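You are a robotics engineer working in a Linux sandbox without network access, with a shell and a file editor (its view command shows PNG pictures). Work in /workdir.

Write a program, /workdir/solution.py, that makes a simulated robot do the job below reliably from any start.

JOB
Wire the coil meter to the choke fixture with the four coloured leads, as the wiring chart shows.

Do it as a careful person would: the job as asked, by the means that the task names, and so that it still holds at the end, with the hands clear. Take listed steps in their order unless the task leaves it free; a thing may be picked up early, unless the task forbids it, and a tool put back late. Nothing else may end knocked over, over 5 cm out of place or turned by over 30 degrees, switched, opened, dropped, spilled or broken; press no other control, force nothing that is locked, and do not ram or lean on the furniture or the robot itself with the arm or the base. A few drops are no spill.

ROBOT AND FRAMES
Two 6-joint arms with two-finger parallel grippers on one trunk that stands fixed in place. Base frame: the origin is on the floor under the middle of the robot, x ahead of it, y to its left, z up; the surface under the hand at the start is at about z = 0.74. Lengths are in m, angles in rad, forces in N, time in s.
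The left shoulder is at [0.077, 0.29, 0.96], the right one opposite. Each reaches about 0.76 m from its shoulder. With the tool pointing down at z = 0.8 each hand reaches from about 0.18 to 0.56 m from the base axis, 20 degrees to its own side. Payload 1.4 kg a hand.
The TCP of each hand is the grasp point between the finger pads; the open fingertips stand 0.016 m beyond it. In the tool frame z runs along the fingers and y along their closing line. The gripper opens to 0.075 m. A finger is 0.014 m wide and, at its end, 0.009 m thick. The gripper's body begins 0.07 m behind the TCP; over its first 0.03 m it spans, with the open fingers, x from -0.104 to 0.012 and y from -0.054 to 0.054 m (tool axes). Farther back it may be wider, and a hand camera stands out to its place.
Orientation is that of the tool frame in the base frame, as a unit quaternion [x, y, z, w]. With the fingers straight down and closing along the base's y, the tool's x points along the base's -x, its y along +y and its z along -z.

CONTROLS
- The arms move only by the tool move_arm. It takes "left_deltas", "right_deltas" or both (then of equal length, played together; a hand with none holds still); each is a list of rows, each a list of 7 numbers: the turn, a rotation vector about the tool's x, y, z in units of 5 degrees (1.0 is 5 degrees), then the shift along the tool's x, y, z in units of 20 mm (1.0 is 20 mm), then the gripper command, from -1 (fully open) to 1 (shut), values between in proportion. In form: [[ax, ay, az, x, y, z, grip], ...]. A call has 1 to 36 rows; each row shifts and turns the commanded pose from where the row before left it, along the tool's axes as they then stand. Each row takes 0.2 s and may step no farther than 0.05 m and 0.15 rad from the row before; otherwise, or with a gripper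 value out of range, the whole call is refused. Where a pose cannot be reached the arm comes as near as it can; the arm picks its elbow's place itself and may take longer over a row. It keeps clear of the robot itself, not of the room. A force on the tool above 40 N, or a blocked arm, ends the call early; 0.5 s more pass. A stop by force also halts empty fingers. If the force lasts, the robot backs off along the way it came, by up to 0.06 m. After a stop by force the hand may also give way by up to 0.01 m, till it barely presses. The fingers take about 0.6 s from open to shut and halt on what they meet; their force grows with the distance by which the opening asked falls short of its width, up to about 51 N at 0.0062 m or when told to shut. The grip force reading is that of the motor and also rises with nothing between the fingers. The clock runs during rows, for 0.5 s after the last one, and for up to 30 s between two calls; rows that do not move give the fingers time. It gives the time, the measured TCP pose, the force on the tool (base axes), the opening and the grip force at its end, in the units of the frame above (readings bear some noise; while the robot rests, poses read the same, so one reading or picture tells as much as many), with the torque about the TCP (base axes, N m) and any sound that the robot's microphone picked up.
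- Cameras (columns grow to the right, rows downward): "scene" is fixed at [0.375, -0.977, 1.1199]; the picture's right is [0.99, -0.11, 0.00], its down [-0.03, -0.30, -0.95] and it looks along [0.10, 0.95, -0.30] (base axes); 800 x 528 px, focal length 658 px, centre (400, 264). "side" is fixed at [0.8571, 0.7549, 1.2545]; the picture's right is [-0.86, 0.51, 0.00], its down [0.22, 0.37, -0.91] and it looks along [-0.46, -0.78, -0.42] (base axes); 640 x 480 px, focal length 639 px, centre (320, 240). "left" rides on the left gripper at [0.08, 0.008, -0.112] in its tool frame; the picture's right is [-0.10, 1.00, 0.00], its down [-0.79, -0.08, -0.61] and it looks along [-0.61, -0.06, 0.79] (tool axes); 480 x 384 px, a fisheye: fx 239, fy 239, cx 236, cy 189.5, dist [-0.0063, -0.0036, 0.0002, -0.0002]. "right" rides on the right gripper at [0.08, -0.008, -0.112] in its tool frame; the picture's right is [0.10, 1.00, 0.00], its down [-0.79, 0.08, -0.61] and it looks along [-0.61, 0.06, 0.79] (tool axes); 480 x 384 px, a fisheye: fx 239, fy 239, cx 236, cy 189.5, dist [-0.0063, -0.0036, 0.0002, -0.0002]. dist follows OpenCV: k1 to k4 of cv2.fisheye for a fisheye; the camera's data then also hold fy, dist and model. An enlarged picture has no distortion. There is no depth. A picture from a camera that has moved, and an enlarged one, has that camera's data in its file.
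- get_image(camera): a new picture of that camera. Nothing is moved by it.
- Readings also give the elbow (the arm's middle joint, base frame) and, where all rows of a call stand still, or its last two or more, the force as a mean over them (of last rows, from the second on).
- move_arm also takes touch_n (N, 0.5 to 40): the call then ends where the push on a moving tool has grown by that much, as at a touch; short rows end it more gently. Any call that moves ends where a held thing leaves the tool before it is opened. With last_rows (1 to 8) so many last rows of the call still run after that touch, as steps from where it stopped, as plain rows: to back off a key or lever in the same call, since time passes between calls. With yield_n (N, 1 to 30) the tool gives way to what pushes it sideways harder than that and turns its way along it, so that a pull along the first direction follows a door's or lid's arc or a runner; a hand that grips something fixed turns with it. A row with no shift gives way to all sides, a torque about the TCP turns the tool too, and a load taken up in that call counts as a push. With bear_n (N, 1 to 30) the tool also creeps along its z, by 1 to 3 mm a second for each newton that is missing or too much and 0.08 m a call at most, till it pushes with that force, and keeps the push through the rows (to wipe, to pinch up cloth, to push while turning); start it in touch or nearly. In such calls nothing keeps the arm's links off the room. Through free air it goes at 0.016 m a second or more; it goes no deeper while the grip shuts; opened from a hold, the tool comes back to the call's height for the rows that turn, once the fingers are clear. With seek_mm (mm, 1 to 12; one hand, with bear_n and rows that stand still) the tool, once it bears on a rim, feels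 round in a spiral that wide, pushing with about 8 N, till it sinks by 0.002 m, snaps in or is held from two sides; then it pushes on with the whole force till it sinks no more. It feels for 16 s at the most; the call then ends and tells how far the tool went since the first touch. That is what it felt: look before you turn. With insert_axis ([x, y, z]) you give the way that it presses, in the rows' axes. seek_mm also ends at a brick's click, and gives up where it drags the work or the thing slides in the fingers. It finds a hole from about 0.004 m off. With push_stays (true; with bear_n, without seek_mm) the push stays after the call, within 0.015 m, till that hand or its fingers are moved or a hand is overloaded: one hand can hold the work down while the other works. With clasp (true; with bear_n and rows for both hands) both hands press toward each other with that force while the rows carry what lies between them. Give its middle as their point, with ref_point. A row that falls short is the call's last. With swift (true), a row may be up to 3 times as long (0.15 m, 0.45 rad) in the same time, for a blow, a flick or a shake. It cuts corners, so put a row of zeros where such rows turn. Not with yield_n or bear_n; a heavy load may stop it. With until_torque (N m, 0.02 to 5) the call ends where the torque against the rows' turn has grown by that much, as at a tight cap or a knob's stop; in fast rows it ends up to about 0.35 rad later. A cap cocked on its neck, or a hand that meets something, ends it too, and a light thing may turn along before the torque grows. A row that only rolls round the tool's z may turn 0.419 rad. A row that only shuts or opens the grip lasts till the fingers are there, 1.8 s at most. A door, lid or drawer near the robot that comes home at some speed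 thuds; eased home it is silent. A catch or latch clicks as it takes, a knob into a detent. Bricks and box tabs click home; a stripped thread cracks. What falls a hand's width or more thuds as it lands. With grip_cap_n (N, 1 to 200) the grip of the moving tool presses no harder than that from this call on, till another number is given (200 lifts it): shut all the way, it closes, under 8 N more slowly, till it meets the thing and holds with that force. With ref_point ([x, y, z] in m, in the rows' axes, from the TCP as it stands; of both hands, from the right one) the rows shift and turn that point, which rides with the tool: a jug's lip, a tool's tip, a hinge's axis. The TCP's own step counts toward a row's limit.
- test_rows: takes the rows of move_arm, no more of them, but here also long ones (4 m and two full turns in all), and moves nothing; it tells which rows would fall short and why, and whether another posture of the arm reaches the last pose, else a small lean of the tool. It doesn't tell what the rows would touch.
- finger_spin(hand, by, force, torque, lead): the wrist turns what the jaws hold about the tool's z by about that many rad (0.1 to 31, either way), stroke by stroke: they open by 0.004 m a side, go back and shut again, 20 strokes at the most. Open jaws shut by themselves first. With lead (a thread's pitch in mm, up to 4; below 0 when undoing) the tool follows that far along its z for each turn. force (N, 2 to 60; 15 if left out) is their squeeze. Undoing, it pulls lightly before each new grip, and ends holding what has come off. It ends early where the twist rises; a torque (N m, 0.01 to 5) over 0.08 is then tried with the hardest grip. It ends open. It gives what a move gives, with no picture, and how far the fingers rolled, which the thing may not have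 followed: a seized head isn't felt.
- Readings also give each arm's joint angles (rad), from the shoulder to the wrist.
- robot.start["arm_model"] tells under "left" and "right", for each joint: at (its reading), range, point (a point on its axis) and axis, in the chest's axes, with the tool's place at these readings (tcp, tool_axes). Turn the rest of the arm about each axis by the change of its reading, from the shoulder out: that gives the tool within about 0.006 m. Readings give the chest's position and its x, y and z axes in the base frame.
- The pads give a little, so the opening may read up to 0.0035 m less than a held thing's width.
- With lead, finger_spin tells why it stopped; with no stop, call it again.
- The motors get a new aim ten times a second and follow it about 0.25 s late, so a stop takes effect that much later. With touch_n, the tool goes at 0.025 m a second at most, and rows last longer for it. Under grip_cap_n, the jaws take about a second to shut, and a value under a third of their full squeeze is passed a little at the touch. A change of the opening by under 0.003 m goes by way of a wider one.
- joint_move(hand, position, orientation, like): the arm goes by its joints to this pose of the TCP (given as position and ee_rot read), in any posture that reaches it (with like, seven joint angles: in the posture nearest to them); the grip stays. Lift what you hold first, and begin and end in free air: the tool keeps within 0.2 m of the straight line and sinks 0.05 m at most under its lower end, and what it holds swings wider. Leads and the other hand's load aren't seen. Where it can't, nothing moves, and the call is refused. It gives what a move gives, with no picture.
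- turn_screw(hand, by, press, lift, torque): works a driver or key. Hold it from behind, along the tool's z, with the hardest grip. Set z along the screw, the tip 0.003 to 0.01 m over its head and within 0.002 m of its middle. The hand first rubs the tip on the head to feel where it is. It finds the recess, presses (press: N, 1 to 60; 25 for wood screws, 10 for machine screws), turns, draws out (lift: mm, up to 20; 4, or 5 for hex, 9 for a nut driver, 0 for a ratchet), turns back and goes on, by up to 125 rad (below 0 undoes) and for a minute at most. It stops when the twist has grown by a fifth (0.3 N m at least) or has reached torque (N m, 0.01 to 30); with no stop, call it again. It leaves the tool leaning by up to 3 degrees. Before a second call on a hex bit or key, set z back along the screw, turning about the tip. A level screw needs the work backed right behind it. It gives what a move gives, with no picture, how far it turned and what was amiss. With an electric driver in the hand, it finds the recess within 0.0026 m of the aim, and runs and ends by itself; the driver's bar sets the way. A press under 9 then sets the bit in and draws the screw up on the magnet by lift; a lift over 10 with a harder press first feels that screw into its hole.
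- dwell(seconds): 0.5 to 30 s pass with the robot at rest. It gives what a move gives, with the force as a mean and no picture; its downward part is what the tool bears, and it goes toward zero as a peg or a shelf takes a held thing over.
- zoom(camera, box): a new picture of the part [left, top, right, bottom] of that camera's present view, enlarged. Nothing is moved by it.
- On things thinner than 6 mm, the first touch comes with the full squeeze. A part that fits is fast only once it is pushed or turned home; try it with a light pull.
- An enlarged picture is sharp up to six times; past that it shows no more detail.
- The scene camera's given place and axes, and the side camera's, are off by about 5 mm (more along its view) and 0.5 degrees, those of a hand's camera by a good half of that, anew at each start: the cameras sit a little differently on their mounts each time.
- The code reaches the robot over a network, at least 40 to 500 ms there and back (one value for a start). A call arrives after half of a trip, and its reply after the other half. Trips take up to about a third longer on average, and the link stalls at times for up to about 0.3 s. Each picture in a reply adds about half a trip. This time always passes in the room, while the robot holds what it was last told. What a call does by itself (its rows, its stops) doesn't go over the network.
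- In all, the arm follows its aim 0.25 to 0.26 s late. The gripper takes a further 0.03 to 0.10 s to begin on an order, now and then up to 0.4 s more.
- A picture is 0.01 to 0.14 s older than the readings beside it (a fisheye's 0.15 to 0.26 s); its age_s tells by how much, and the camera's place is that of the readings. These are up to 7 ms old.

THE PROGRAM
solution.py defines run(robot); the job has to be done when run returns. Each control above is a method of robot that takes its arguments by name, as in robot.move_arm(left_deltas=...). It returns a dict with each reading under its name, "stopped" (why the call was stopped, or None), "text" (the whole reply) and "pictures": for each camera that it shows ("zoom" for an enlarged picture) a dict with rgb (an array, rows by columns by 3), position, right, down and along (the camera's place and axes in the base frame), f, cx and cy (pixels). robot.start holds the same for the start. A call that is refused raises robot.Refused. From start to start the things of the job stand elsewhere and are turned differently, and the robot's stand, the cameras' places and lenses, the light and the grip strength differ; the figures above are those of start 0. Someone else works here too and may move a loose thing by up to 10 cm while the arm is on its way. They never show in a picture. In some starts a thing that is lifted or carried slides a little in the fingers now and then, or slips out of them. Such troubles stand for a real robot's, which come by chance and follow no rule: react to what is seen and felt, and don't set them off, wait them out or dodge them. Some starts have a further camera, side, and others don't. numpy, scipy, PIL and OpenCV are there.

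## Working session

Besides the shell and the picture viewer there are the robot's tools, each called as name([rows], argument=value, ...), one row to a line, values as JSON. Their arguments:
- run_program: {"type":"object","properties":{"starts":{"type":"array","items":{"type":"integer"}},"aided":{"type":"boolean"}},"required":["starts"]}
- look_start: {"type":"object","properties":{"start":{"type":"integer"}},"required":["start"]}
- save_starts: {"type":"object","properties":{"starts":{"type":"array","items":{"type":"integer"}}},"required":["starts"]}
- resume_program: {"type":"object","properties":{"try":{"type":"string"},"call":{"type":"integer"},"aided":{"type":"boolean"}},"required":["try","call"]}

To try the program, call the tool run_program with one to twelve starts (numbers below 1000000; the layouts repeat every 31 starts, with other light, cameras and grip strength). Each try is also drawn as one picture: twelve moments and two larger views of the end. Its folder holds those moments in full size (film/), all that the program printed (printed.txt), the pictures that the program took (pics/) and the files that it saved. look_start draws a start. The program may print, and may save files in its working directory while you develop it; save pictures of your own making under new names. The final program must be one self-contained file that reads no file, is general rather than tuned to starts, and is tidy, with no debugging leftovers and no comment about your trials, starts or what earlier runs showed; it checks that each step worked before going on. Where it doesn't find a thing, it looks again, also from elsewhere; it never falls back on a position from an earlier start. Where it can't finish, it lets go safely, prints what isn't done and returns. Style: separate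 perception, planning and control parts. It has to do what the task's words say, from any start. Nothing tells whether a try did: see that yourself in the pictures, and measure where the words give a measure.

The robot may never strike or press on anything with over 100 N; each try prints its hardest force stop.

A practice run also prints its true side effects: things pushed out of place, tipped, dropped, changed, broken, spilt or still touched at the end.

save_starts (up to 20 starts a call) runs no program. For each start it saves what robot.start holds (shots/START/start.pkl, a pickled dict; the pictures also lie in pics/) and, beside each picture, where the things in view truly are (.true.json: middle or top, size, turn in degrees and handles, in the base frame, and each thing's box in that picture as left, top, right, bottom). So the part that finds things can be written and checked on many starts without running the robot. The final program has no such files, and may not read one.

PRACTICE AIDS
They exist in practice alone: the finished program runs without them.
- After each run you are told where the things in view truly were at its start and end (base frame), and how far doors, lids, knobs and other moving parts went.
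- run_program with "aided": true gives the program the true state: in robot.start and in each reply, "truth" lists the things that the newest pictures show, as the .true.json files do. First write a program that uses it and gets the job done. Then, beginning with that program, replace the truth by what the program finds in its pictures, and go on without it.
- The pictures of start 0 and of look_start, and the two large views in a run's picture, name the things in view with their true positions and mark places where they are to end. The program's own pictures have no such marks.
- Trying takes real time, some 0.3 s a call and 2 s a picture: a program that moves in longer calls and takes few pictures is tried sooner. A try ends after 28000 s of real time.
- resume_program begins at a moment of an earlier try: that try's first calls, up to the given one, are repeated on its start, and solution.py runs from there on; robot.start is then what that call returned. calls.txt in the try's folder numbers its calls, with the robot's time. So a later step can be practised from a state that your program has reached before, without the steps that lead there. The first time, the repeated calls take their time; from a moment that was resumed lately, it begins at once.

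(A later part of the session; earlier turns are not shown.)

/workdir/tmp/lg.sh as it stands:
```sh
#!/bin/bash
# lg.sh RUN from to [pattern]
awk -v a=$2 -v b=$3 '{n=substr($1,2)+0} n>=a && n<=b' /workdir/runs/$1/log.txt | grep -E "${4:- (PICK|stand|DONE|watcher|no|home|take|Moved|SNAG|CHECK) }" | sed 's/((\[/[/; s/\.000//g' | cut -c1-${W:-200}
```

run_program(starts=[88,90,76], aided=true)

```text
start 88: the program ran to its end; ended at 958 s after 593 calls; force stops 0; side effects: none; picture: runs/031_start88/film.png
truly, at the start (base frame, m): red lead middle [0.552, -0.426, 0.743]; red plug middle [0.422, -0.333, 0.746], turned -117.0 degrees; red plug middle [0.412, -0.377, 0.746], turned -118.0 degrees; yellow lead middle [0.523, 0.296, 0.743]; yellow plug middle [0.381, 0.357, 0.746], turned -105.0 degrees; yellow plug middle [0.37, 0.315, 0.746], turned -105.0 degrees; blue lead middle [0.625, 0.209, 0.743]; blue plug middle [0.476, 0.251, 0.746], turned -98.0 degrees; blue plug middle [0.47, 0.207, 0.746], turned -97.0 degrees; green lead middle [0.59, -0.509, 0.743]; green plug middle [0.466, -0.453, 0.746], turned -99.0 degrees; green plug middle [0.425, -0.482, 0.746], turned -104.0 degrees; choke fixture middle [0.549, -0.178, 0.771], turned -99.0 degrees; coil meter middle [0.538, 0.065, 0.794], turned -90.0 degrees
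truly, at the end (base frame, m): red lead middle [0.572, -0.02, 0.849]; red plug middle [0.503, 0.137, 0.8], turned -178.0 degrees; red plug middle [0.521, -0.137, 0.786], turned 123.0 degrees; yellow lead middle [0.599, 0.004, 0.848]; yellow plug middle [0.527, -0.101, 0.786], turned -178.0 degrees; yellow plug middle [0.503, 0.101, 0.8], turned -109.0 degrees; blue lead middle [0.576, -0.08, 0.855]; blue plug middle [0.503, 0.029, 0.8], turned -110.0 degrees; blue plug middle [0.51, -0.208, 0.786], turned -60.0 degrees; green lead middle [0.582, -0.102, 0.842]; green plug middle [0.504, -0.244, 0.786], turned -101.0 degrees; green plug middle [0.503, -0.007, 0.8], turned -67.0 degrees
cpu 121

start 90: the program ran to its end; ended at 902 s after 548 calls; force stops 0; side effects: none; picture: runs/031_start90/film.png
truly, at the start (base frame, m): red lead middle [0.485, -0.228, 0.743]; red plug middle [0.358, -0.134, 0.746], turned -120.0 degrees; red plug middle [0.348, -0.172, 0.746], turned -122.0 degrees; yellow lead middle [0.567, 0.572, 0.743]; yellow plug middle [0.417, 0.541, 0.746], turned -72.0 degrees; yellow plug middle [0.43, 0.5, 0.746], turned -71.0 degrees; blue lead middle [0.486, 0.345, 0.743]; blue plug middle [0.341, 0.36, 0.746], turned -105.0 degrees; blue plug middle [0.33, 0.318, 0.746], turned -105.0 degrees; green lead middle [0.441, -0.284, 0.743]; green plug middle [0.298, -0.231, 0.746], turned -107.0 degrees; green plug middle [0.286, -0.273, 0.746], turned -104.0 degrees; coil meter middle [0.488, 0.215, 0.794], turned -90.0 degrees; choke fixture middle [0.504, -0.024, 0.771], turned -96.0 degrees
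truly, at the end (base frame, m): red lead middle [0.51, 0.123, 0.836]; red plug middle [0.474, 0.015, 0.786], turned 128.0 degrees; red plug middle [0.453, 0.287, 0.8], turned 120.0 degrees; yellow lead middle [0.553, 0.154, 0.838]; yellow plug middle [0.478, 0.051, 0.786], turned -161.0 degrees; yellow plug middle [0.453, 0.251, 0.8], turned -109.0 degrees; blue lead middle [0.533, 0.067, 0.83]; blue plug middle [0.453, 0.179, 0.8], turned -85.0 degrees; blue plug middle [0.467, -0.056, 0.786], turned -59.0 degrees; green lead middle [0.529, 0.04, 0.814]; green plug middle [0.462, -0.092, 0.786], turned -68.0 degrees; green plug middle [0.453, 0.143, 0.8], turned -86.0 degrees; coil meter middle [0.488, 0.215, 0.794], turned -90.0 degrees
cpu 110

start 76: the program ran to its end; ended at 1263 s after 786 calls; force stops 1, the hardest at 40 N; side effects: none; picture: runs/031_start76/film.png
truly, at the start (base frame, m): red lead middle [0.434, -0.193, 0.743]; red plug middle [0.283, -0.219, 0.746], turned -72.0 degrees; red plug middle [0.296, -0.261, 0.746], turned -72.0 degrees; yellow lead middle [0.57, 0.536, 0.743]; yellow plug middle [0.418, 0.509, 0.746], turned -72.0 degrees; yellow plug middle [0.432, 0.467, 0.746], turned -71.0 degrees; blue lead middle [0.49, 0.163, 0.743]; blue plug middle [0.373, 0.265, 0.746], turned -123.0 degrees; blue plug middle [0.349, 0.227, 0.746], turned -123.0 degrees; green lead middle [0.459, -0.287, 0.743]; green plug middle [0.313, -0.338, 0.746], turned -62.0 degrees; green plug middle [0.334, -0.377, 0.746], turned -62.0 degrees; choke fixture middle [0.535, -0.106, 0.772], turned -91.0 degrees; coil meter middle [0.488, 0.115, 0.795], turned -90.0 degrees
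truly, at the end (base frame, m): red lead middle [0.548, 0.02, 0.841]; red plug middle [0.473, 0.197, 0.8], turned -134.0 degrees; red plug middle [0.536, -0.12, 0.786], turned 177.0 degrees; yellow lead middle [0.573, 0.057, 0.831]; yellow plug middle [0.524, -0.086, 0.787], turned -118.0 degrees; yellow plug middle [0.468, 0.162, 0.801], turned -133.0 degrees; blue lead middle [0.514, -0.008, 0.83]; blue plug middle [0.56, -0.188, 0.786], turned -130.0 degrees; blue plug middle [0.46, 0.09, 0.8], turned -49.0 degrees; green lead middle [0.573, -0.061, 0.825]; green plug middle [0.573, -0.222, 0.786], turned -64.0 degrees; green plug middle [0.455, 0.054, 0.8], turned 53.0 degrees
cpu 140
```

```bash
cd /workdir; for s in 88 90 76; do echo == $s; W=170 tmp/lg.sh 031_start$s 0 2000 " (PICK|DONE|SNAG|NOPICK|REGRIP|DRAW|DRAG|SPREAD|UNPLUG|caught|HOLD) " | cut -c1-150; done
```

```text
== 88
#24 43s caught {} [-0.216 -0.636 0.400]
#27 46s PICK green right [0.454 -0.466 0.745] 170.7 -12   None [0.466 -0.453 0.746] -99.0 90) ([0.425 -0.482 0.746] -104.0 90))
#88 147s DONE green fixture -0.464 [0.504 -0.244 0.786] -108.0 2) ([0.422 -0.487 0.747] -63.0 90))
#92 155s PICK green right [0.417 -0.494 0.746] -153.0 -32   None [0.504 -0.244 0.786] -108.0 2) ([0.422 -0.487 0.747] -63.0 90))
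#132 220s DONE green meter -0.222 [0.504 -0.243 0.786] -107.0 1) ([0.504 -0.007 0.800] -66.0 2))
#136 228s PICK yellow left [0.368 0.318 0.747] 163.7 -32   None [0.381 0.357 0.746] -105.0 90) ([0.370 0.315 0.746] -105.0 90))
#172 287s DONE yellow meter -0.010 [0.395 0.359 0.747] -129.0 90) ([0.504 0.101 0.800] -105.0 2))
#176 295s PICK yellow left [0.395 0.360 0.745] 140.6 -32   None [0.395 0.360 0.747] -129.0 90) ([0.504 0.101 0.800] -105.0 1))
#214 359s DONE yellow fixture -0.592 [0.528 -0.102 0.786] 178.0 2) ([0.503 0.101 0.800] -105.0 1))
#221 371s PICK red right [0.537 -0.363 0.754] -153.4 12  regrip ([0.474 -0.364 0.746] 180.0) [0.546 -0.356 0.746] 139.0 90) ([0.556 -0.368 0.746] 149.
#240 400s SPREAD red
#240 400s PICK red right [0.539 -0.359 0.744] -131.4 0   None [0.546 -0.356 0.746] 139.0 90) ([0.556 -0.368 0.746] 148.0 90))
#265 442s DRAG red [0.540 -0.358 0.744] [0.590 -0.307 0.746] 0.075) ([0.597 -0.298 0.747] 0.090))
#267 444s DRAG red [0.551 -0.371 0.742] [0.590 -0.309 0.746] 0.075) ([0.596 -0.300 0.747] 0.090))
#267 444s SPREAD red
#267 444s PICK red right [0.540 -0.358 0.744] -131.9 0   None [0.546 -0.355 0.746] 138.0 90) ([0.557 -0.368 0.747] 148.0 90))
#289 475s SPREAD red
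#289 475s PICK red right [0.541 -0.360 0.744] -129.7 0   None [0.548 -0.357 0.747] 141.0 90) ([0.559 -0.368 0.747] 149.0 90))
#306 504s PICK red right [0.540 -0.361 0.745] -129.9 0   None [0.547 -0.358 0.747] 141.0 90) ([0.566 -0.373 0.747] 154.0 90))
#315 518s PICK red right [0.557 -0.375 0.745] -116.0 0   None [0.547 -0.358 0.747] 141.0 90) ([0.566 -0.372 0.746] 154.0 90))
#369 602s DONE red fixture -0.798 [0.548 -0.366 0.747] 143.0 90) ([0.522 -0.137 0.786] 122.0 1))
#373 610s PICK red right [0.542 -0.369 0.745] -126.8 0   None [0.548 -0.366 0.747] 143.0 90) ([0.522 -0.137 0.786] 122.0 1))
#433 707s DONE red meter 0.312 [0.504 0.137 0.800] -178.0 4) ([0.521 -0.137 0.786] 122.0 0))
#437 716s PICK blue left [0.473 0.246 0.745] 171.9 -12   None [0.476 0.251 0.747] -97.0 90) ([0.470 0.207 0.746] -97.0 90))
#481 786s DONE blue meter 0.166 [0.504 0.029 0.800] -110.0 2) ([0.469 0.197 0.747] 79.0 90))
#485 793s PICK blue left [0.467 0.196 0.745] 168.2 12   ([0.354 0.086 0.746] 180.0) [0.504 0.029 0.800] -110.0 2) ([0.469 0.197 0.747] 79.0 90))
#494 804s PICK blue left [0.466 0.194 0.746] 168.1 24   ([0.354 0.086 0.746] 180.0) [0.504 0.029 0.800] -110.0 2) ([0.469 0.197 0.747] 79.0 90))
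#520 833s DRAG blue [0.468 0.196 0.744] [0.529 0.185 0.747] 0.060) ([0.540 0.184 0.747] 0.075) ([0.555 0.181 0.747] 0.090) ([0.573 0.176 0.747] 0.105)
#520 833s SPREAD blue
#520 833s PICK blue left [0.468 0.196 0.744] 168.3 34   ([0.354 0.086 0.746] 180.0) [0.503 0.029 0.800] -110.0 1) ([0.469 0.197 0.747] 79.0 90))
#539 860s PICK blue right [0.351 0.092 0.747] -175.9 0   None [0.503 0.029 0.800] -110.0 1) ([0.352 0.093 0.750] -67.0 70))
#586 940s DONE blue fixture 0.234 [0.503 0.029 0.800] -110.0 1) ([0.511 -0.208 0.786] -59.0 4))
== 90
#24 43s caught {} [-0.211 -0.632 0.399]
#28 50s PICK yellow left [0.430 0.507 0.747] -161.7 -12   None [0.417 0.541 0.746] -72.0 90) ([0.430 0.500 0.746] -71.0 90))
#71 117s DONE yellow meter -0.349 [0.429 0.544 0.747] -143.0 90) ([0.454 0.251 0.800] -107.0 2))
#75 125s PICK yellow left [0.428 0.547 0.746] 127.8 -32   None [0.429 0.544 0.747] -143.0 90) ([0.454 0.251 0.800] -107.0 1))
#114 189s DONE yellow fixture -0.122 [0.479 0.051 0.786] -165.0 2) ([0.453 0.251 0.800] -107.0 1))
#118 197s PICK green right [0.302 -0.230 0.745] 164.3 -32   None [0.298 -0.231 0.746] -107.0 90) ([0.286 -0.273 0.746] -104.0 90))
#152 253s DONE green fixture -0.556 [0.463 -0.092 0.786] -74.0 1) ([0.296 -0.263 0.747] -77.0 90))
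#156 261s PICK green right [0.302 -0.263 0.744] -165.9 -32   None [0.462 -0.092 0.786] -74.0 1) ([0.296 -0.264 0.747] -77.0 90))
#201 337s DONE green meter 0.847 [0.462 -0.092 0.786] -74.0 0) ([0.454 0.143 0.800] -87.0 4))
#207 349s DRAG red [0.374 -0.131 0.745] [0.436 -0.129 0.746] 0.060) ([0.508 -0.152 0.747] 0.135) ([0.518 -0.125 0.747] 0.150) ([0.535 -0.160 0.747] 0.
#207 349s PICK red right [0.508 -0.152 0.747] 160.4 12   ([0.536 -0.204 0.746] 180.0) [0.363 -0.113 0.747] 77.0 90) ([0.371 -0.133 0.747] 91.0 90))
#227 375s PICK red right [0.396 -0.217 0.745] -151.6 -12   None [0.392 -0.219 0.747] 117.0 90) ([0.401 -0.150 0.750] 135.0 69))
#274 447s DONE red fixture -0.093 [0.475 0.015 0.786] 128.0 2) ([0.403 -0.152 0.750] 142.0 70))
#278 454s PICK red right [0.410 -0.148 0.746] -147.2 0   ([0.326 -0.114 0.746] 180.0) [0.475 0.015 0.786] 128.0 1) ([0.403 -0.153 0.750] 142.0 70))
#287 466s PICK red right [0.432 -0.165 0.746] -139.4 0   ([0.326 -0.114 0.746] 180.0) [0.474 0.015 0.786] 128.0 1) ([0.425 -0.170 0.750] 158.0 70))
#298 481s DRAG red [0.435 -0.164 0.745] [0.480 -0.125 0.746] 0.060) ([0.491 -0.116 0.746] 0.075) ([0.502 -0.108 0.746] 0.090) ([0.515 -0.096 0.747] 0.
#298 481s SPREAD red
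#298 481s PICK red right [0.435 -0.164 0.745] -138.7 12   ([0.326 -0.114 0.746] 180.0) [0.474 0.015 0.786] 128.0 1) ([0.428 -0.168 0.750] 159.0 70))
#325 514s PICK red left [0.334 -0.112 0.746] -172.9 0   None [0.474 0.015 0.786] 128.0 0) ([0.329 -0.116 0.749] 102.0 76))
#380 606s DONE red meter 0.621 [0.474 0.015 0.786] 128.0 1) ([0.455 0.287 0.800] 121.0 4))
#385 614s PICK blue left [0.342 0.362 0.746] 165.6 -12   None [0.341 0.360 0.747] -105.0 90) ([0.330 0.318 0.747] -105.0 90))
#433 686s DONE blue meter 0.276 [0.454 0.179 0.800] -84.0 2) ([0.329 0.309 0.747] -94.0 90))
#437 693s PICK blue left [0.330 0.312 0.746] 176.5 0   None [0.454 0.179 0.800] -84.0 1) ([0.329 0.309 0.747] -94.0 90))
#508 789s DONE blue fixture 6.3 [0.453 0.179 0.800] -84.0 1) ([0.468 -0.057 0.792] -57.0 4))
#541 880s DONE blue fixture -0.085 [0.453 0.179 0.800] -85.0 1) ([0.467 -0.056 0.786] -59.0 2))
== 76
#24 41s caught {'blue': array([0.424, 0.18 , 0.74 ]), 'red': array([ 0.504, -0.204,  0.74 ])} [-0.213 -0.627 0.386]
#28 48s PICK yellow left [0.443 0.471 0.746] -161.7 -12   None [0.418 0.509 0.746] -72.0 90) ([0.432 0.467 0.746] -71.0 90))
#73 112s DONE yellow meter -0.195 [0.450 0.452 0.747] -148.0 90) ([0.454 0.151 0.801] -109.0 2))
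#77 120s PICK yellow left [0.461 0.450 0.746] 122.3 -32   None [0.450 0.452 0.747] -148.0 90) ([0.454 0.151 0.801] -109.0 2))
#122 188s DONE yellow fixture -0.173 [0.503 -0.033 0.786] -159.0 2) ([0.453 0.151 0.801] -109.0 1))
#126 196s PICK green right [0.326 -0.337 0.744] -151.9 -32   None [0.313 -0.338 0.746] -62.0 90) ([0.334 -0.377 0.746] -62.0 90))
#160 249s DONE green fixture -0.255 [0.500 -0.177 0.787] -97.0 2) ([0.344 -0.390 0.747] 121.0 90))
#164 256s PICK green right [0.357 -0.391 0.745] -149.2 -32   None [0.499 -0.177 0.787] -97.0 1) ([0.345 -0.391 0.747] 121.0 90))
#208 320s DONE green meter -0.359 [0.499 -0.177 0.787] -96.0 1) ([0.453 0.043 0.800] 75.0 2))
#212 328s DRAW blue [0.424 0.180 0.740]
#212 328s PICK blue left [0.356 0.228 0.745] 147.5 24   ([0.348 0.449 0.746] 180.0) [0.373 0.265 0.747] -123.0 90) ([0.349 0.227 0.747] -123.0 90))
#224 347s HOLD right [0.434 0.025 0.804] [0.444 0.033 0.828] [-2.4 -1.5 9.7] 0.078
#260 407s PICK blue left [0.374 0.451 0.749] -170.0 -12   None [0.277 0.515 0.747] -124.0 90) ([0.364 0.448 0.749] -85.0 78))
#360 534s DONE blue meter 8.9 [0.339 0.400 0.747] -155.0 90) ([0.464 0.088 0.806] -100.0 12))
#365 544s PICK blue left [0.349 0.404 0.746] 115.2 -32   None [0.339 0.400 0.747] -155.0 90) ([0.461 0.090 0.807] -90.0 4))
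#416 617s DONE blue fixture -0.886 [0.500 -0.141 0.787] -160.0 1) ([0.461 0.089 0.807] -90.0 4))
#420 625s DRAW red [0.504 -0.204 0.740]
#420 625s PICK red right [0.305 -0.260 0.745] -162.0 24   ([0.348 -0.451 0.746] 180.0) [0.283 -0.219 0.747] -72.0 90) ([0.296 -0.261 0.747] -72.0 90))
#432 645s HOLD left [0.486 -0.014 0.790] [0.495 -0.020 0.812] [-1.8 1.2 12.2] 0.167
#441 660s SNAG 62.2 [0.464 -0.204 1.101]
#457 688s DRAW red [0.504 -0.204 0.740]
#457 688s PICK red right [0.352 -0.269 0.745] -138.0 24   ([0.348 -0.451 0.746] 180.0) [0.297 -0.187 0.747] -56.0 90) ([0.341 -0.268 0.747] 133.0 90))
#469 708s HOLD left [0.490 -0.020 0.790] [0.494 -0.020 0.807] [-0.8 -0.3 10.7] 0.149
#479 725s SNAG 5.4 [0.476 -0.214 1.267]
#502 761s DRAW red [0.504 -0.204 0.740]
#502 761s PICK red right [0.495 -0.185 0.745] 56.5 -12   ([0.348 -0.511 0.746] 180.0) [0.490 -0.172 0.747] -32.0 90) ([0.351 -0.267 0.749] 76.0 100))
#546 832s PICK red right [0.406 -0.414 0.747] 39.2 -32   None [0.356 -0.500 0.747] 37.0 90) ([0.401 -0.406 0.747] -53.0 91))
#574 865s PICK red right [0.399 -0.392 0.746] 39.4 -32   None [0.362 -0.501 0.747] 34.0 90) ([0.393 -0.387 0.747] -51.0 90))
#618 933s DONE red fixture -0.884 [0.482 -0.454 0.747] 6.0 90) ([0.536 -0.120 0.786] 176.0 0))
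#622 941s PICK red right [0.489 -0.455 0.746] -82.4 0   ([0.318 -0.121 0.746] 180.0) [0.482 -0.454 0.747] 6.0 90) ([0.536 -0.120 0.786] 176.0 0))
#646 976s PICK red left [0.328 -0.125 0.744] -170.8 -12   None [0.318 -0.121 0.746] -81.0 90) ([0.536 -0.120 0.786] 176.0 0))
#697 1052s DONE red meter 0.067 [0.473 0.197 0.800] -134.0 3) ([0.536 -0.120 0.786] 176.0 0))
#739 1149s DONE blue meter None [0.560 -0.188 0.786] -130.0 0) ([0.463 0.088 0.806] -45.0 9))
#778 1244s DONE blue meter 1.144 [0.560 -0.188 0.786] -130.0 0) ([0.461 0.090 0.800] -51.0 5))
```

View /workdir/runs/031_start76/film.png

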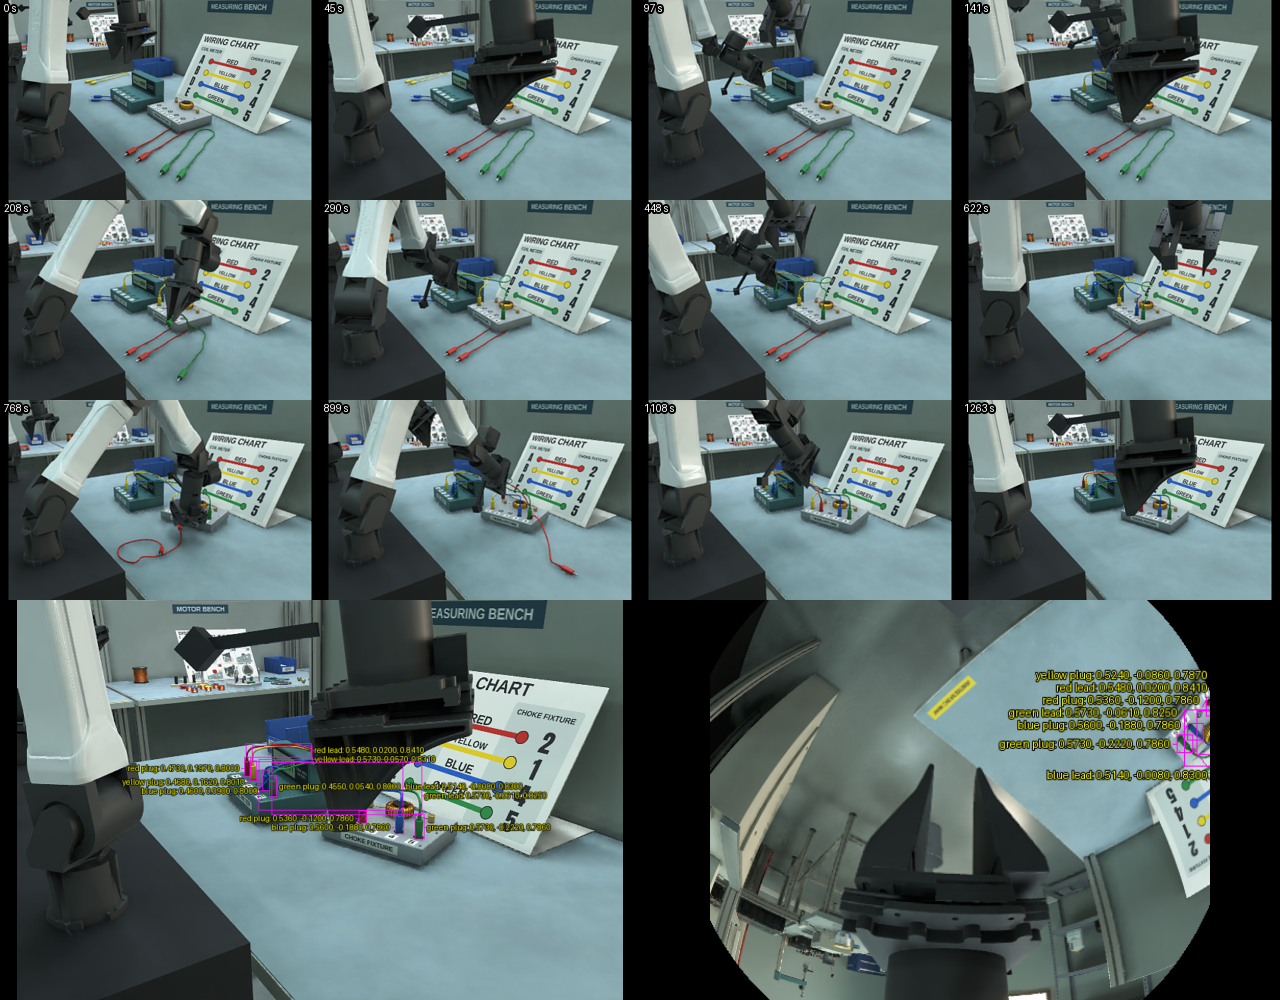

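```bash
cd /workdir; W=190 tmp/lg.sh 031_start76 420 546 " (PICK|DONE|SNAG|TUG|HELPER|HOLD|observe|take) " | cut -c1-170; grep -n "stopp\|force above\|blocked" runs/031_start76/log.txt | cut -c1-260 | head
```

```text
#420 625s PICK red right [0.305 -0.260 0.745] -162.0 24   ([0.348 -0.451 0.746] 180.0) [0.283 -0.219 0.747] -72.0 90) ([0.296 -0.261 0.747] -72.0 90))
#422 629s take False 0.053 1.790 42.6 3.7 [0.305 -0.261 0.743] 8.0 [0.283 -0.219 0.747] -72.0 90) ([0.296 -0.261 0.747] -72.0 90))
#424 630s take False 0.494 0.155 15.2 0.435 [0.306 -0.261 0.743] 8.0 [0.283 -0.219 0.747] -72.0 90) ([0.296 -0.261 0.747] -72.0 90))
#426 632s take True 1.400 0.918 0.309 0.302 [0.306 -0.260 0.742] 8.0 [0.283 -0.219 0.747] -72.0 90) ([0.296 -0.261 0.747] -72.0 90))
#429 638s observe left fixture False 306 [0.3 -1.5 0.1 -4.9 -14.0 -1.2] 2.6 [0.6 -0.1 0.2 -1.7 2.7 2.3] [0.509 -0.103 -0.018]
#432 645s HOLD left [0.486 -0.014 0.790] [0.495 -0.020 0.812] [-1.8 1.2 12.2] 0.167
#433 647s TUG 5.8 [0.330 -0.253 0.792] [0 -0.400 -1.100] 11.3
#433 647s HELPER [0.101 0.101 -0] [-1.3 0.9 12.4]
#434 649s TUG 3.6 [0.375 -0.240 0.831] [0 -0.400 -0.900] 11.3
#434 649s HELPER [0.201 0.203 -0.001] [-1.3 1.5 13.0]
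#435 650s TUG 3.5 [0.423 -0.228 0.854] [-1.5 -0.4 0.4] 11.3
#435 650s HELPER [0.301 0.203 -0.001] [-1.1 2.1 13.5]
#436 651s TUG 9.5 [0.465 -0.214 0.874] [-3.0 -0.3 -1.8] 11.3
#436 651s HELPER [0.397 0.306 0.114] [-1.6 2.2 13.7]
#437 653s TUG 39.3 [0.452 -0.215 0.903] [-1.3 0.0 -7.8] 11.3
#437 653s HELPER [0.397 0.306 0.114] [-2.8 2.5 13.9]
#438 655s TUG 40.4 [0.458 -0.218 0.955] [0.2 0.9 -8.4] 11.3
#438 655s HELPER [0.788 -1.112 0.512] [-2.1 1.6 12.8]
#439 657s TUG 45.9 [0.460 -0.216 1.007] [-0.3 -0.3 -10.4] 11.3
#439 657s HELPER [1.0 -1.3 0.6] [-2.5 1.4 12.0]
#440 658s TUG 59.4 [0.464 -0.207 1.051] [6.2 0.9 -12.3] 11.3
#440 658s HELPER [0.5 4.4 1.0] [-3.5 3.3 15.3]
#441 660s TUG 62.2 [0.464 -0.204 1.101] [-0.6 1.0 -18.0] 11.3
#441 660s HELPER [0.5 18.7 2.0] [-3.4 5.1 17.4]
#441 660s SNAG 62.2 [0.464 -0.204 1.101]
#453 684s observe right fixture False 312 [-0.3 -0.2 0.6 -11.1 0.3 -11.5] 5.7 [0.8 -0.4 0.9 -3.6 2.2 -1.0] [0.516 -0.109 -0.003]
#457 688s PICK red right [0.352 -0.269 0.745] -138.0 24   ([0.348 -0.451 0.746] 180.0) [0.297 -0.187 0.747] -56.0 90) ([0.341 -0.268 0.747] 133.0 90))
#459 692s take False 0.824 0.223 40.6 0.559 [0.352 -0.268 0.743] 0.140 [0.297 -0.187 0.747] -56.0 90) ([0.341 -0.268 0.747] 133.0 90))
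#461 693s take False 0.921 0.559 16.5 0.220 [0.352 -0.267 0.743] 0.386 [0.297 -0.187 0.747] -56.0 90) ([0.341 -0.268 0.747] 133.0 90))
#463 695s take True 0.161 0.554 0.511 0.394 [0.352 -0.267 0.743] 0.662 [0.297 -0.187 0.747] -56.0 90) ([0.341 -0.268 0.747] 133.0 90))
#466 701s observe left fixture False 309 [0.5 -0.9 -0.7 -7.1 -11.8 -5.7] 4.7 [0.8 -0.1 -0.0 -2.2 2.7 1.8] [0.515 -0.109 0.004]
#469 708s HOLD left [0.490 -0.020 0.790] [0.494 -0.020 0.807] [-0.8 -0.3 10.7] 0.149
#470 710s TUG 2.8 [0.374 -0.258 0.800] [-0.4 -1.5 -1.3] 11.4
#470 710s HELPER [0.001 0.102 -0] [-1.8 0.9 10.4]
#471 711s TUG 2.7 [0.413 -0.243 0.837] [-1 -0.300 0.300] 11.4
#471 711s HELPER [0.001 0.102 -0] [-0.9 1.3 11.9]
#472 713s TUG 3.9 [0.461 -0.223 0.867] [-0.900 0.100 -0.600] 11.4
#472 713s HELPER [0.103 0.204 -0.001] [-0.3 0.3 10.5]
#473 715s TUG 5.3 [0.480 -0.215 0.912] [-1.100 -0.500 -0.500] 11.4
#473 715s HELPER [0.103 0.204 -0.001] [-1.9 1.0 10.5]
#474 717s TUG 5.3 [0.479 -0.215 0.971] [-1 -0.800 -0.900] 11.4
#474 717s HELPER [0.103 0.204 -0.001] [-1.8 0.6 10.4]
#475 718s TUG 18.1 [0.471 -0.218 1.015] [3.5 0.5 -2.4] 11.4
#475 718s HELPER [0.103 0.204 -0.001] [-1.3 0.6 10.5]
#476 720s TUG 49.0 [0.465 -0.216 1.042] [-0.3 -0.3 -13.0] 11.4
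#476 720s HELPER [0.204 0.306 0.099] [-1.1 0.4 11.0]
#477 722s TUG 54.2 [0.469 -0.214 1.095] [3.2 0.3 -11.1] 11.4
#477 722s HELPER [0.2 11.7 1.5] [-2.4 3.2 14.5]
#478 724s TUG 56.8 [0.467 -0.216 1.132] [2.1 -0.2 -9.4] 11.4
#478 724s HELPER [0.2 15.9 1.1] [-1.2 2.5 10.5]
#479 725s TUG 5.4 [0.476 -0.214 1.267] [-1 -0.400 0] 11.4
#479 725s HELPER [-18.5 14.2 -32.8] [-0.100 0.100 0.200]
#479 725s SNAG 5.4 [0.476 -0.214 1.267]
#493 750s observe right fixture False 311 [2.8 -1.2 -2.7 -42.3 5.7 -66.9] 366.7 [-2.0 -1.2 0.7 -2.2 3.2 4.9] [0.561 -0.186 0.123]
#493 750s observe right fixture True 311 [0.1 -0.1 -0.0 -5.1 5.7 -1.8] 1.103 [0.9 -0.6 1.0 -3.1 2.6 -1.4] [0.558 -0.157 0.342]
#502 761s PICK red right [0.495 -0.185 0.745] 56.5 -12   ([0.348 -0.511 0.746] 180.0) [0.490 -0.172 0.747] -32.0 90) ([0.351 -0.267 0.749] 76.0 100))
#504 767s take False 5.5 3.8 45.1 1.079 [0.497 -0.176 0.743] 16.0 [0.490 -0.172 0.747] -32.0 90) ([0.351 -0.267 0.749] 76.0 100))
#506 768s take False 0.882 1.271 16.8 0.334 [0.497 -0.176 0.743] 16.1 [0.490 -0.172 0.747] -32.0 90) ([0.351 -0.267 0.749] 76.0 100))
#508 770s take True 2.0 0.711 0.691 0.294 [0.497 -0.176 0.746] 16.1 [0.490 -0.172 0.747] -32.0 90) ([0.351 -0.267 0.749] 76.0 100))
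#511 774s TUG 5.3 [0.495 -0.187 0.812] [0.5 0.1 -1.9] 11.6
#511 774s HELPER [-0 -0 0.100] [-1 -1.100 -0.200]
#512 779s TUG 6.3 [0.494 -0.184 0.869] [1 0.200 -0.300] 11.6
#512 779s HELPER [0.102 0.098 0.200] [-0.900 -0.900 -0.800]
#513 781s TUG 6.8 [0.494 -0.184 0.925] [-0.800 -0.700 0.100] 11.6
#513 781s HELPER [0.101 0.198 0.200] [-0.500 -0.700 -0.700]
#514 783s TUG 4.7 [0.496 -0.182 0.986] [0.1 -0.9 -1.3] 11.6
#514 783s HELPER [0.101 0.198 0.300] [-0.800 -0.300 0]
#515 785s TUG 6.4 [0.496 -0.182 1.044] [-0.400 0 -0.700] 11.6
#515 785s HELPER [0.203 0.297 0.300] [0 -0.700 -0.200]
#516 786s TUG 6.9 [0.495 -0.181 1.103] [1.200 -0.100 0] 11.6
#516 786s HELPER [0.203 0.297 0.300] [-0.4 -1.3 -0.6]
#517 788s TUG 4.6 [0.495 -0.182 1.166] [1.4 0.5 0.9] 11.6
#517 788s HELPER [0.203 0.297 0.400] [-0.200 -0.800 -0.100]
#518 790s TUG 5.9 [0.496 -0.182 1.218] [0.2 -0.7 -1.3] 11.6
#518 790s HELPER [0.201 0.397 0.401] [-0.700 -0.400 -0.800]
#519 791s TUG 6.4 [0.498 -0.181 1.276] [0.100 -0.100 -0.300] 11.6
#519 791s HELPER [0.305 0.395 0.400] [-0.700 -0.700 0.500]
#520 793s TUG 10.8 [0.5 -0.2 1.3] [0.1 -0.8 -1.6] 11.6
#520 793s HELPER [0.305 0.395 0.400] [-0.700 -0.100 -0.300]
#521 795s TUG 8.0 [0.5 -0.2 1.3] [-0.600 0.600 -0.800] 11.6
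#521 795s HELPER [0.303 0.495 0.401] [-0.300 -1.100 0.100]
#522 796s TUG 7.7 [0.5 -0.3 1.3] [1.6 0.4 1.0] 11.6
#522 796s HELPER [0.311 0.496 0.532] [0.600 -1.100 -0.800]
#523 798s TUG 5.4 [0.4 -0.4 1.3] [0.500 0.100 0.900] 11.6
#523 798s HELPER [0.311 0.496 0.532] [-0.600 0.400 -0.200]
#524 799s TUG 5.8 [0.4 -0.4 1.3] [-0.3 -0.2 -2.2] 11.6
#524 799s HELPER [0.311 0.496 0.532] [-0.800 -0.100 0.600]
#525 801s TUG 6.6 [0.4 -0.5 1.3] [-0.200 0.100 -0.400] 11.6
#525 801s HELPER [0.722 0.689 0.632] [-0.800 -0.400 -0.500]
#526 803s TUG 3.0 [0.432 -0.455 1.265] [-0.400 0.800 0.300] 11.6
#526 803s HELPER [0.722 0.689 0.632] [0.0 -1.8 -1.5]
#527 804s TUG 5.2 [0.445 -0.459 1.214] [-0.800 0.400 -1] 11.6
#527 804s HELPER [0.722 0.689 0.732] [-0.500 -0.400 -0.500]
#528 806s TUG 4.8 [0.466 -0.462 1.147] [0.800 -0.800 1.100] 11.6
#528 806s HELPER [0.722 0.689 0.732] [1 -0.700 -0.300]
#529 807s TUG 4.0 [0.484 -0.464 1.094] [-1.2 1.3 -1.2] 11.6
#529 807s HELPER [0.722 0.689 0.732] [-0.200 -0.900 -0.300]
#530 809s TUG 4.3 [0.499 -0.467 1.040] [-0.800 0.700 0] 11.6
#530 809s HELPER [0.721 0.789 0.732] [-0.400 -0.500 0.400]
#531 810s TUG 1.351 [0.517 -0.470 0.990] [-1.3 0.7 -0.2] 11.6
#531 810s HELPER [0.721 0.789 0.732] [-0.600 -0.300 0]
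#532 812s TUG 1.566 [0.496 -0.483 0.935] [-0.800 -0.100 -0.300] 11.6
#532 812s HELPER [0.721 0.789 0.732] [-0.300 -0.200 -0.300]
#533 814s TUG 1.255 [0.475 -0.494 0.883] [0.900 -0.200 -0.100] 11.6
#533 814s HELPER [0.824 0.788 0.732] [-0.400 -1 -0.200]
#534 815s TUG 0.860 [0.450 -0.507 0.823] [-3.1 1.9 -0.6] 11.6
#534 815s HELPER [0.719 0.889 0.832] [-0.500 -0.300 -0.100]
#535 817s TUG 6.1 [0.407 -0.511 0.776] [0.900 -0.600 -0.100] 11.6
#535 817s HELPER [0.823 0.888 0.832] [-0.4 -1.5 -0.2]
#536 818s TUG 2.2 [0.352 -0.511 0.763] [1.4 0.0 -0.4] 11.6
#536 818s HELPER [0.823 0.888 0.832] [-0.6 -1.4 -0.5]
#542 828s observe right fixture False 311 [-0.0 -0.0 0.0 -0.3 3.0 0.3] 0.088 [0.9 -0.7 1.0 -3.0 2.6 -1.4] [0.558 -0.157 0.342]
#546 832s PICK red right [0.406 -0.414 0.747] 39.2 -32   None [0.356 -0.500 0.747] 37.0 90) ([0.401 -0.406 0.747] -53.0 91))
1313:#725 1125s play left 1 [0.466 0.090 0.821] strain 4.9 F (-0.500 0.500 0.400) w 0.012 (stops so far: 1, the hardest at 40 N stopped in row 1 (left hand): the force on the tool passed its limit at 40 N (the readings are from after the stop); the commanded p
```

```bash
cd /workdir; W=200 tmp/lg.sh 031_start76 260 362 " (PICK|DONE|stand|home|play) " | cut -c1-190
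```

```text
#260 407s PICK blue left [0.374 0.451 0.749] -170.0 -12   None [0.277 0.515 0.747] -124.0 90) ([0.364 0.448 0.749] -85.0 78))
#261 411s play left 7 [0.375 0.451 0.800] strain 2.5 F (-1.200 -0.300 0.700) w 0.030 
#263 412s play left 4 [0.376 0.450 0.776] strain 1.484 F (-0.500 1.100 0) w 0.030 
#265 414s play left 5 [0.374 0.450 0.759] strain 1.953 F (-0.800 -0.700 3.2) w 0.030 
#267 416s play left 2 [0.374 0.450 0.759] strain 1.690 F (0.300 -0.700 0.200) w 0.011 
#268 417s play left 5 [0.372 0.449 0.813] strain 5.8 F (-0.300 0 -0.800) w 0.011 
#269 419s play left 5 [0.374 0.450 0.882] strain 4.8 F (-0.200 0 -0.300) w 0.011 
#270 420s play left 5 [0.403 0.418 0.899] strain 3.8 F (1.200 0.200 0.100) w 0.011 
#271 422s play left 5 [0.437 0.363 0.895] strain 3.5 F (0.800 0.200 -0.100) w 0.011 
#272 424s play left 5 [0.468 0.286 0.898] strain 3.0 F (1.400 0.500 -0.300) w 0.011 
#273 425s play left 4 [0.477 0.236 0.901] strain 4.2 F (0.600 0.800 -0.600) w 0.011 
#274 426s play left 5 [0.480 0.167 0.909] strain 5.7 F (1.700 0.800 -0.200) w 0.011 
#275 428s play left 5 [0.469 0.093 0.916] strain 4.8 F (4.5 -1.600 0.400) w 0.011 
#276 430s play left 7 [0.469 0.092 0.851] strain 2.6 F (0 -0.200 -0.200) w 0.011 
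#277 434s play right 16 [0.374 -0.188 1.014] strain 4.0 F (0.200 0.200 0.700) w 0.075 
#279 434s stand blue meter tip [-7.7 1.8 32.8] lean [-28.3 0.1] held [6.2 0.3 -4.5] 29.0 [0.338 0.400 0.747] -156.0 90) ([0.465 0.090 0.844] -126.0 31))
#280 437s play left 7 [0.476 0.088 0.829] strain 0.965 F (-0.700 0.600 1.600) w 0.011 
#282 437s stand blue meter tip [1.1 1.0 11.8] lean [-27.6 0.3] held [6.1 0.5 -4.6] 28.9 [0.339 0.400 0.747] -156.0 90) ([0.473 0.086 0.823] -126.0 30))
#283 440s play left 6 [0.476 0.088 0.820] strain 0.733 F (-0.100 0.400 0.300) w 0.011 
#285 440s stand blue meter tip [1.3 0.3 3.2] lean [-26.6 -0.2] held [6.0 0.6 -4.5] 28.0 [0.339 0.400 0.747] -156.0 90) ([0.472 0.086 0.815] -126.0 30))
#286 444s play left 8 [0.473 0.088 0.820] strain 1.580 F (-0.900 0 1.300) w 0.011 
#288 444s stand blue meter tip [-1.8 -1.7 2.7] lean [-27.8 -0.6] held [6.2 0.6 -4.5] 28.7 [0.339 0.400 0.747] -156.0 90) ([0.469 0.085 0.814] -126.0 30))
#289 447s play left 8 [0.476 0.088 0.821] strain 1.231 F (0.300 -0.300 1.400) w 0.011 
#291 447s stand blue meter tip [1.8 0.5 4.2] lean [-26.5 0.0] held [5.7 0.7 -4.7] 27.7 [0.339 0.400 0.747] -156.0 90) ([0.472 0.086 0.816] -127.0 30))
#292 450s play left 7 [0.475 0.089 0.819] strain 1.117 F (0.300 -0.300 0.600) w 0.011 
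#294 450s stand blue meter tip [-1.4 -0.4 1.9] lean [-27.9 -0.1] held [6.3 0.8 -4.5] 28.9 [0.339 0.400 0.747] -156.0 90) ([0.470 0.085 0.813] -127.0 30))
#295 454s play left 8 [0.475 0.090 0.814] strain 20.4 F (0 0.400 3.2) w 0.011 
#296 454s play left 1 [0.475 0.090 0.814] strain 20.6 F (1 0 0.300) w 0.012 
#297 456s play left 7 [0.462 0.094 0.815] strain 49.2 F (5.5 -3.0 -1) w 0.012 
#298 458s play left 1 [0.461 0.094 0.815] strain 48.7 F (6.0 -1.400 0.200) w 0.011 
#299 459s play left 4 [0.463 0.094 0.817] strain 3.0 F (-0.100 0.200 -1.400) w 0.011 
#301 459s stand blue meter tip [-0.4 -0.9 -1.4] lean [-10.3 -0.1] held [-0.8 0.3 -4.1] 11.3 [0.339 0.400 0.747] -156.0 90) ([0.463 0.089 0.811] -114.0 9))
#302 463s play left 8 [0.463 0.093 0.816] strain 21.5 F (1 0.400 1.800) w 0.011 
#303 464s play left 1 [0.463 0.093 0.816] strain 21.4 F (2.2 -0.700 2.0) w 0.012 
#304 466s play left 7 [0.460 0.094 0.815] strain 51.7 F (4.6 -2.0 2.3) w 0.012 
#305 467s play left 1 [0.460 0.094 0.815] strain 51.6 F (5.8 -2.1 1.600) w 0.011 
#306 469s play left 5 [0.461 0.093 0.817] strain 1.695 F (-0.800 0.700 -0.400) w 0.011 
#308 469s stand blue meter tip [-0.0 0.1 -2.2] lean [-6.0 -0.1] held [0.3 0.3 -4.4] 7.5 [0.339 0.400 0.747] -156.0 90) ([0.462 0.089 0.812] -114.0 6))
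#309 471s play left 1 [0.462 0.092 0.818] strain 1.976 F (1.500 -0.100 -0.300) w 0.012 
#310 474s play left 9 [0.461 0.093 0.816] strain 51.7 F (3.0 -1.100 1.500) w 0.012 
#311 475s play left 1 [0.461 0.093 0.816] strain 51.8 F (3.9 -1.700 1.700) w 0.011 
#312 476s play left 4 [0.462 0.093 0.817] strain 3.5 F (-1.500 1.700 0.500) w 0.011 
#314 476s stand blue meter tip [-0.4 -1.4 -1.4] lean [-8.4 -0.2] held [-1.7 0.2 -4.2] 9.3 [0.339 0.400 0.747] -156.0 90) ([0.463 0.089 0.811] -114.0 7))
#315 480s play left 8 [0.463 0.093 0.816] strain 21.8 F (-0.400 0.700 2.9) w 0.011 
#316 481s play left 1 [0.463 0.093 0.816] strain 21.8 F (-0.100 1.400 1.100) w 0.012 
#317 483s play left 7 [0.461 0.093 0.816] strain 52.2 F (4.4 -2.5 2.3) w 0.012 
#318 484s play left 1 [0.461 0.093 0.816] strain 52.1 F (4.2 -2.4 -0.700) w 0.011 
#319 485s play left 5 [0.462 0.092 0.817] strain 1.296 F (1 -0.800 -1.700) w 0.011 
#321 485s stand blue meter tip [-0.3 -0.7 -2.2] lean [-6.8 -0.5] held [-1.6 0.2 -4.4] 8.1 [0.339 0.400 0.747] -156.0 90) ([0.462 0.090 0.811] -114.0 6))
#322 488s play left 1 [0.462 0.091 0.817] strain 1.385 F (1.500 -0.500 -0.900) w 0.012 
#323 490s play left 9 [0.461 0.091 0.816] strain 51.9 F (5.5 -2.2 -0.100) w 0.012 
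#324 492s play left 1 [0.461 0.092 0.816] strain 51.8 F (4.9 -1.800 0.500) w 0.011 
#325 493s play left 5 [0.462 0.091 0.818] strain 3.7 F (1 0.200 0.700) w 0.011 
#327 493s stand blue meter tip [-0.3 -0.8 -1.6] lean [-7.1 -0.0] held [-2.2 0.1 -4.1] 8.1 [0.339 0.400 0.747] -156.0 90) ([0.462 0.089 0.811] -113.0 6))
#328 496s play left 1 [0.462 0.090 0.818] strain 4.2 F (0.700 0.100 0.800) w 0.013 
#329 498s play left 9 [0.461 0.091 0.817] strain 52.4 F (4.6 -1.500 1.100) w 0.013 
#330 499s play left 1 [0.461 0.091 0.817] strain 52.5 F (3.0 -1.700 1.900) w 0.011 
#331 500s play left 5 [0.462 0.091 0.818] strain 1.213 F (-0.100 -0.200 0.600) w 0.011 
#333 500s stand blue meter tip [-0.2 -0.4 -1.5] lean [-7.3 -0.5] held [-2.1 0.1 -4.0] 8.7 [0.339 0.400 0.747] -155.0 90) ([0.462 0.089 0.812] -113.0 7))
#334 503s play left 1 [0.463 0.090 0.818] strain 1.338 F (0.800 0.300 -0.400) w 0.012 
#335 506s play left 10 [0.461 0.091 0.817] strain 52.1 F (3.1 -1.400 1.200) w 0.012 
#336 507s play left 1 [0.461 0.091 0.817] strain 52.1 F (4.1 -1.200 1.500) w 0.011 
#337 508s play left 5 [0.463 0.091 0.819] strain 1.220 F (0.300 -0.200 0) w 0.011 
#339 508s stand blue meter tip [-0.1 0.4 -2.0] lean [-4.5 -0.2] held [0.3 0.4 -5.4] 5.6 [0.339 0.400 0.747] -155.0 90) ([0.462 0.089 0.812] -114.0 6))
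#340 514s play left 20 [0.462 0.092 0.812] strain 2.2 F (-3.1 0.900 2.5) w 0.011 
#342 514s stand blue meter tip [-0.1 0.3 -7.5] lean [-4.4 0.0] held [0.0 0.3 -5.2] 6.0 [0.339 0.400 0.747] -155.0 90) ([0.462 0.089 0.806] -114.0 5))
#343 517s play left 1 [0.462 0.091 0.812] strain 2.3 F (-0.200 -0.100 -0.100) w 0.026 
#343 517s home blue meter 4.0 [6.4 -0.4 6.3] [0.339 0.400 0.747] -155.0 90) ([0.462 0.089 0.806] -114.0 5))
#344 520s play left 13 [0.455 0.094 0.822] strain 11.2 F (-3.7 0.500 2.7) w 0.026 
#345 520s home blue meter 8.2 [10.4 -0.1 -8.0] [0.339 0.400 0.747] -155.0 90) ([0.462 0.089 0.806] -106.0 8))
#346 522s play left 3 [0.459 0.093 0.818] strain 7.8 F (-6.3 1.800 3.8) w 0.026 
#347 522s home blue meter 8.1 [8.1 -0.6 -2.5] [0.339 0.400 0.747] -155.0 90) ([0.463 0.088 0.806] -105.0 9))
#348 523s play left 3 [0.461 0.092 0.817] strain 7.3 F (-4.7 0.900 2.7) w 0.026 
#349 523s home blue meter 8.5 [7.0 -0.9 -0.3] [0.339 0.400 0.747] -155.0 90) ([0.463 0.088 0.806] -104.0 9))
#350 525s play left 3 [0.463 0.092 0.816] strain 5.1 F (-4.3 1.600 2.4) w 0.026 
#351 525s home blue meter 8.2 [5.2 0.3 2.1] [0.339 0.400 0.747] -155.0 90) ([0.463 0.088 0.806] -103.0 10))
#352 527s play left 3 [0.469 0.094 0.817] strain 5.1 F (-3.8 0.500 0.300) w 0.026 
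#353 527s home blue meter 8.6 [0.4 4.5 3.4] [0.339 0.400 0.747] -155.0 90) ([0.464 0.088 0.806] -101.0 11))
#354 528s play left 2 [0.467 0.092 0.817] strain 3.3 F (-3.8 1.100 0.700) w 0.026 
#355 528s home blue meter 8.8 [0.6 3.9 2.6] [0.339 0.400 0.747] -155.0 90) ([0.464 0.088 0.806] -101.0 11))
#356 530s play left 2 [0.466 0.091 0.818] strain 3.1 F (-2.1 0.900 0.200) w 0.026 
#357 530s home blue meter 8.8 [0.7 2.6 2.4] [0.339 0.400 0.747] -155.0 90) ([0.464 0.088 0.806] -100.0 12))
#358 532s play left 2 [0.466 0.091 0.819] strain 2.2 F (-2.3 1.100 -0.700) w 0.026 
#360 534s play left 5 [0.457 0.085 0.848] strain 33.1 F (1.600 -1 -0.100) w 0.026 
#360 534s DONE blue meter 8.9 [0.339 0.400 0.747] -155.0 90) ([0.464 0.088 0.806] -100.0 12))
#361 538s play right 16 [0.229 -0.501 0.988] strain 3.0 F (-0.500 0.200 -1.100) w 0.075 
#362 542s play left 20 [0.305 0.535 0.854] strain 31.9 F (-1.200 -1 0.800) w 0.026 
```

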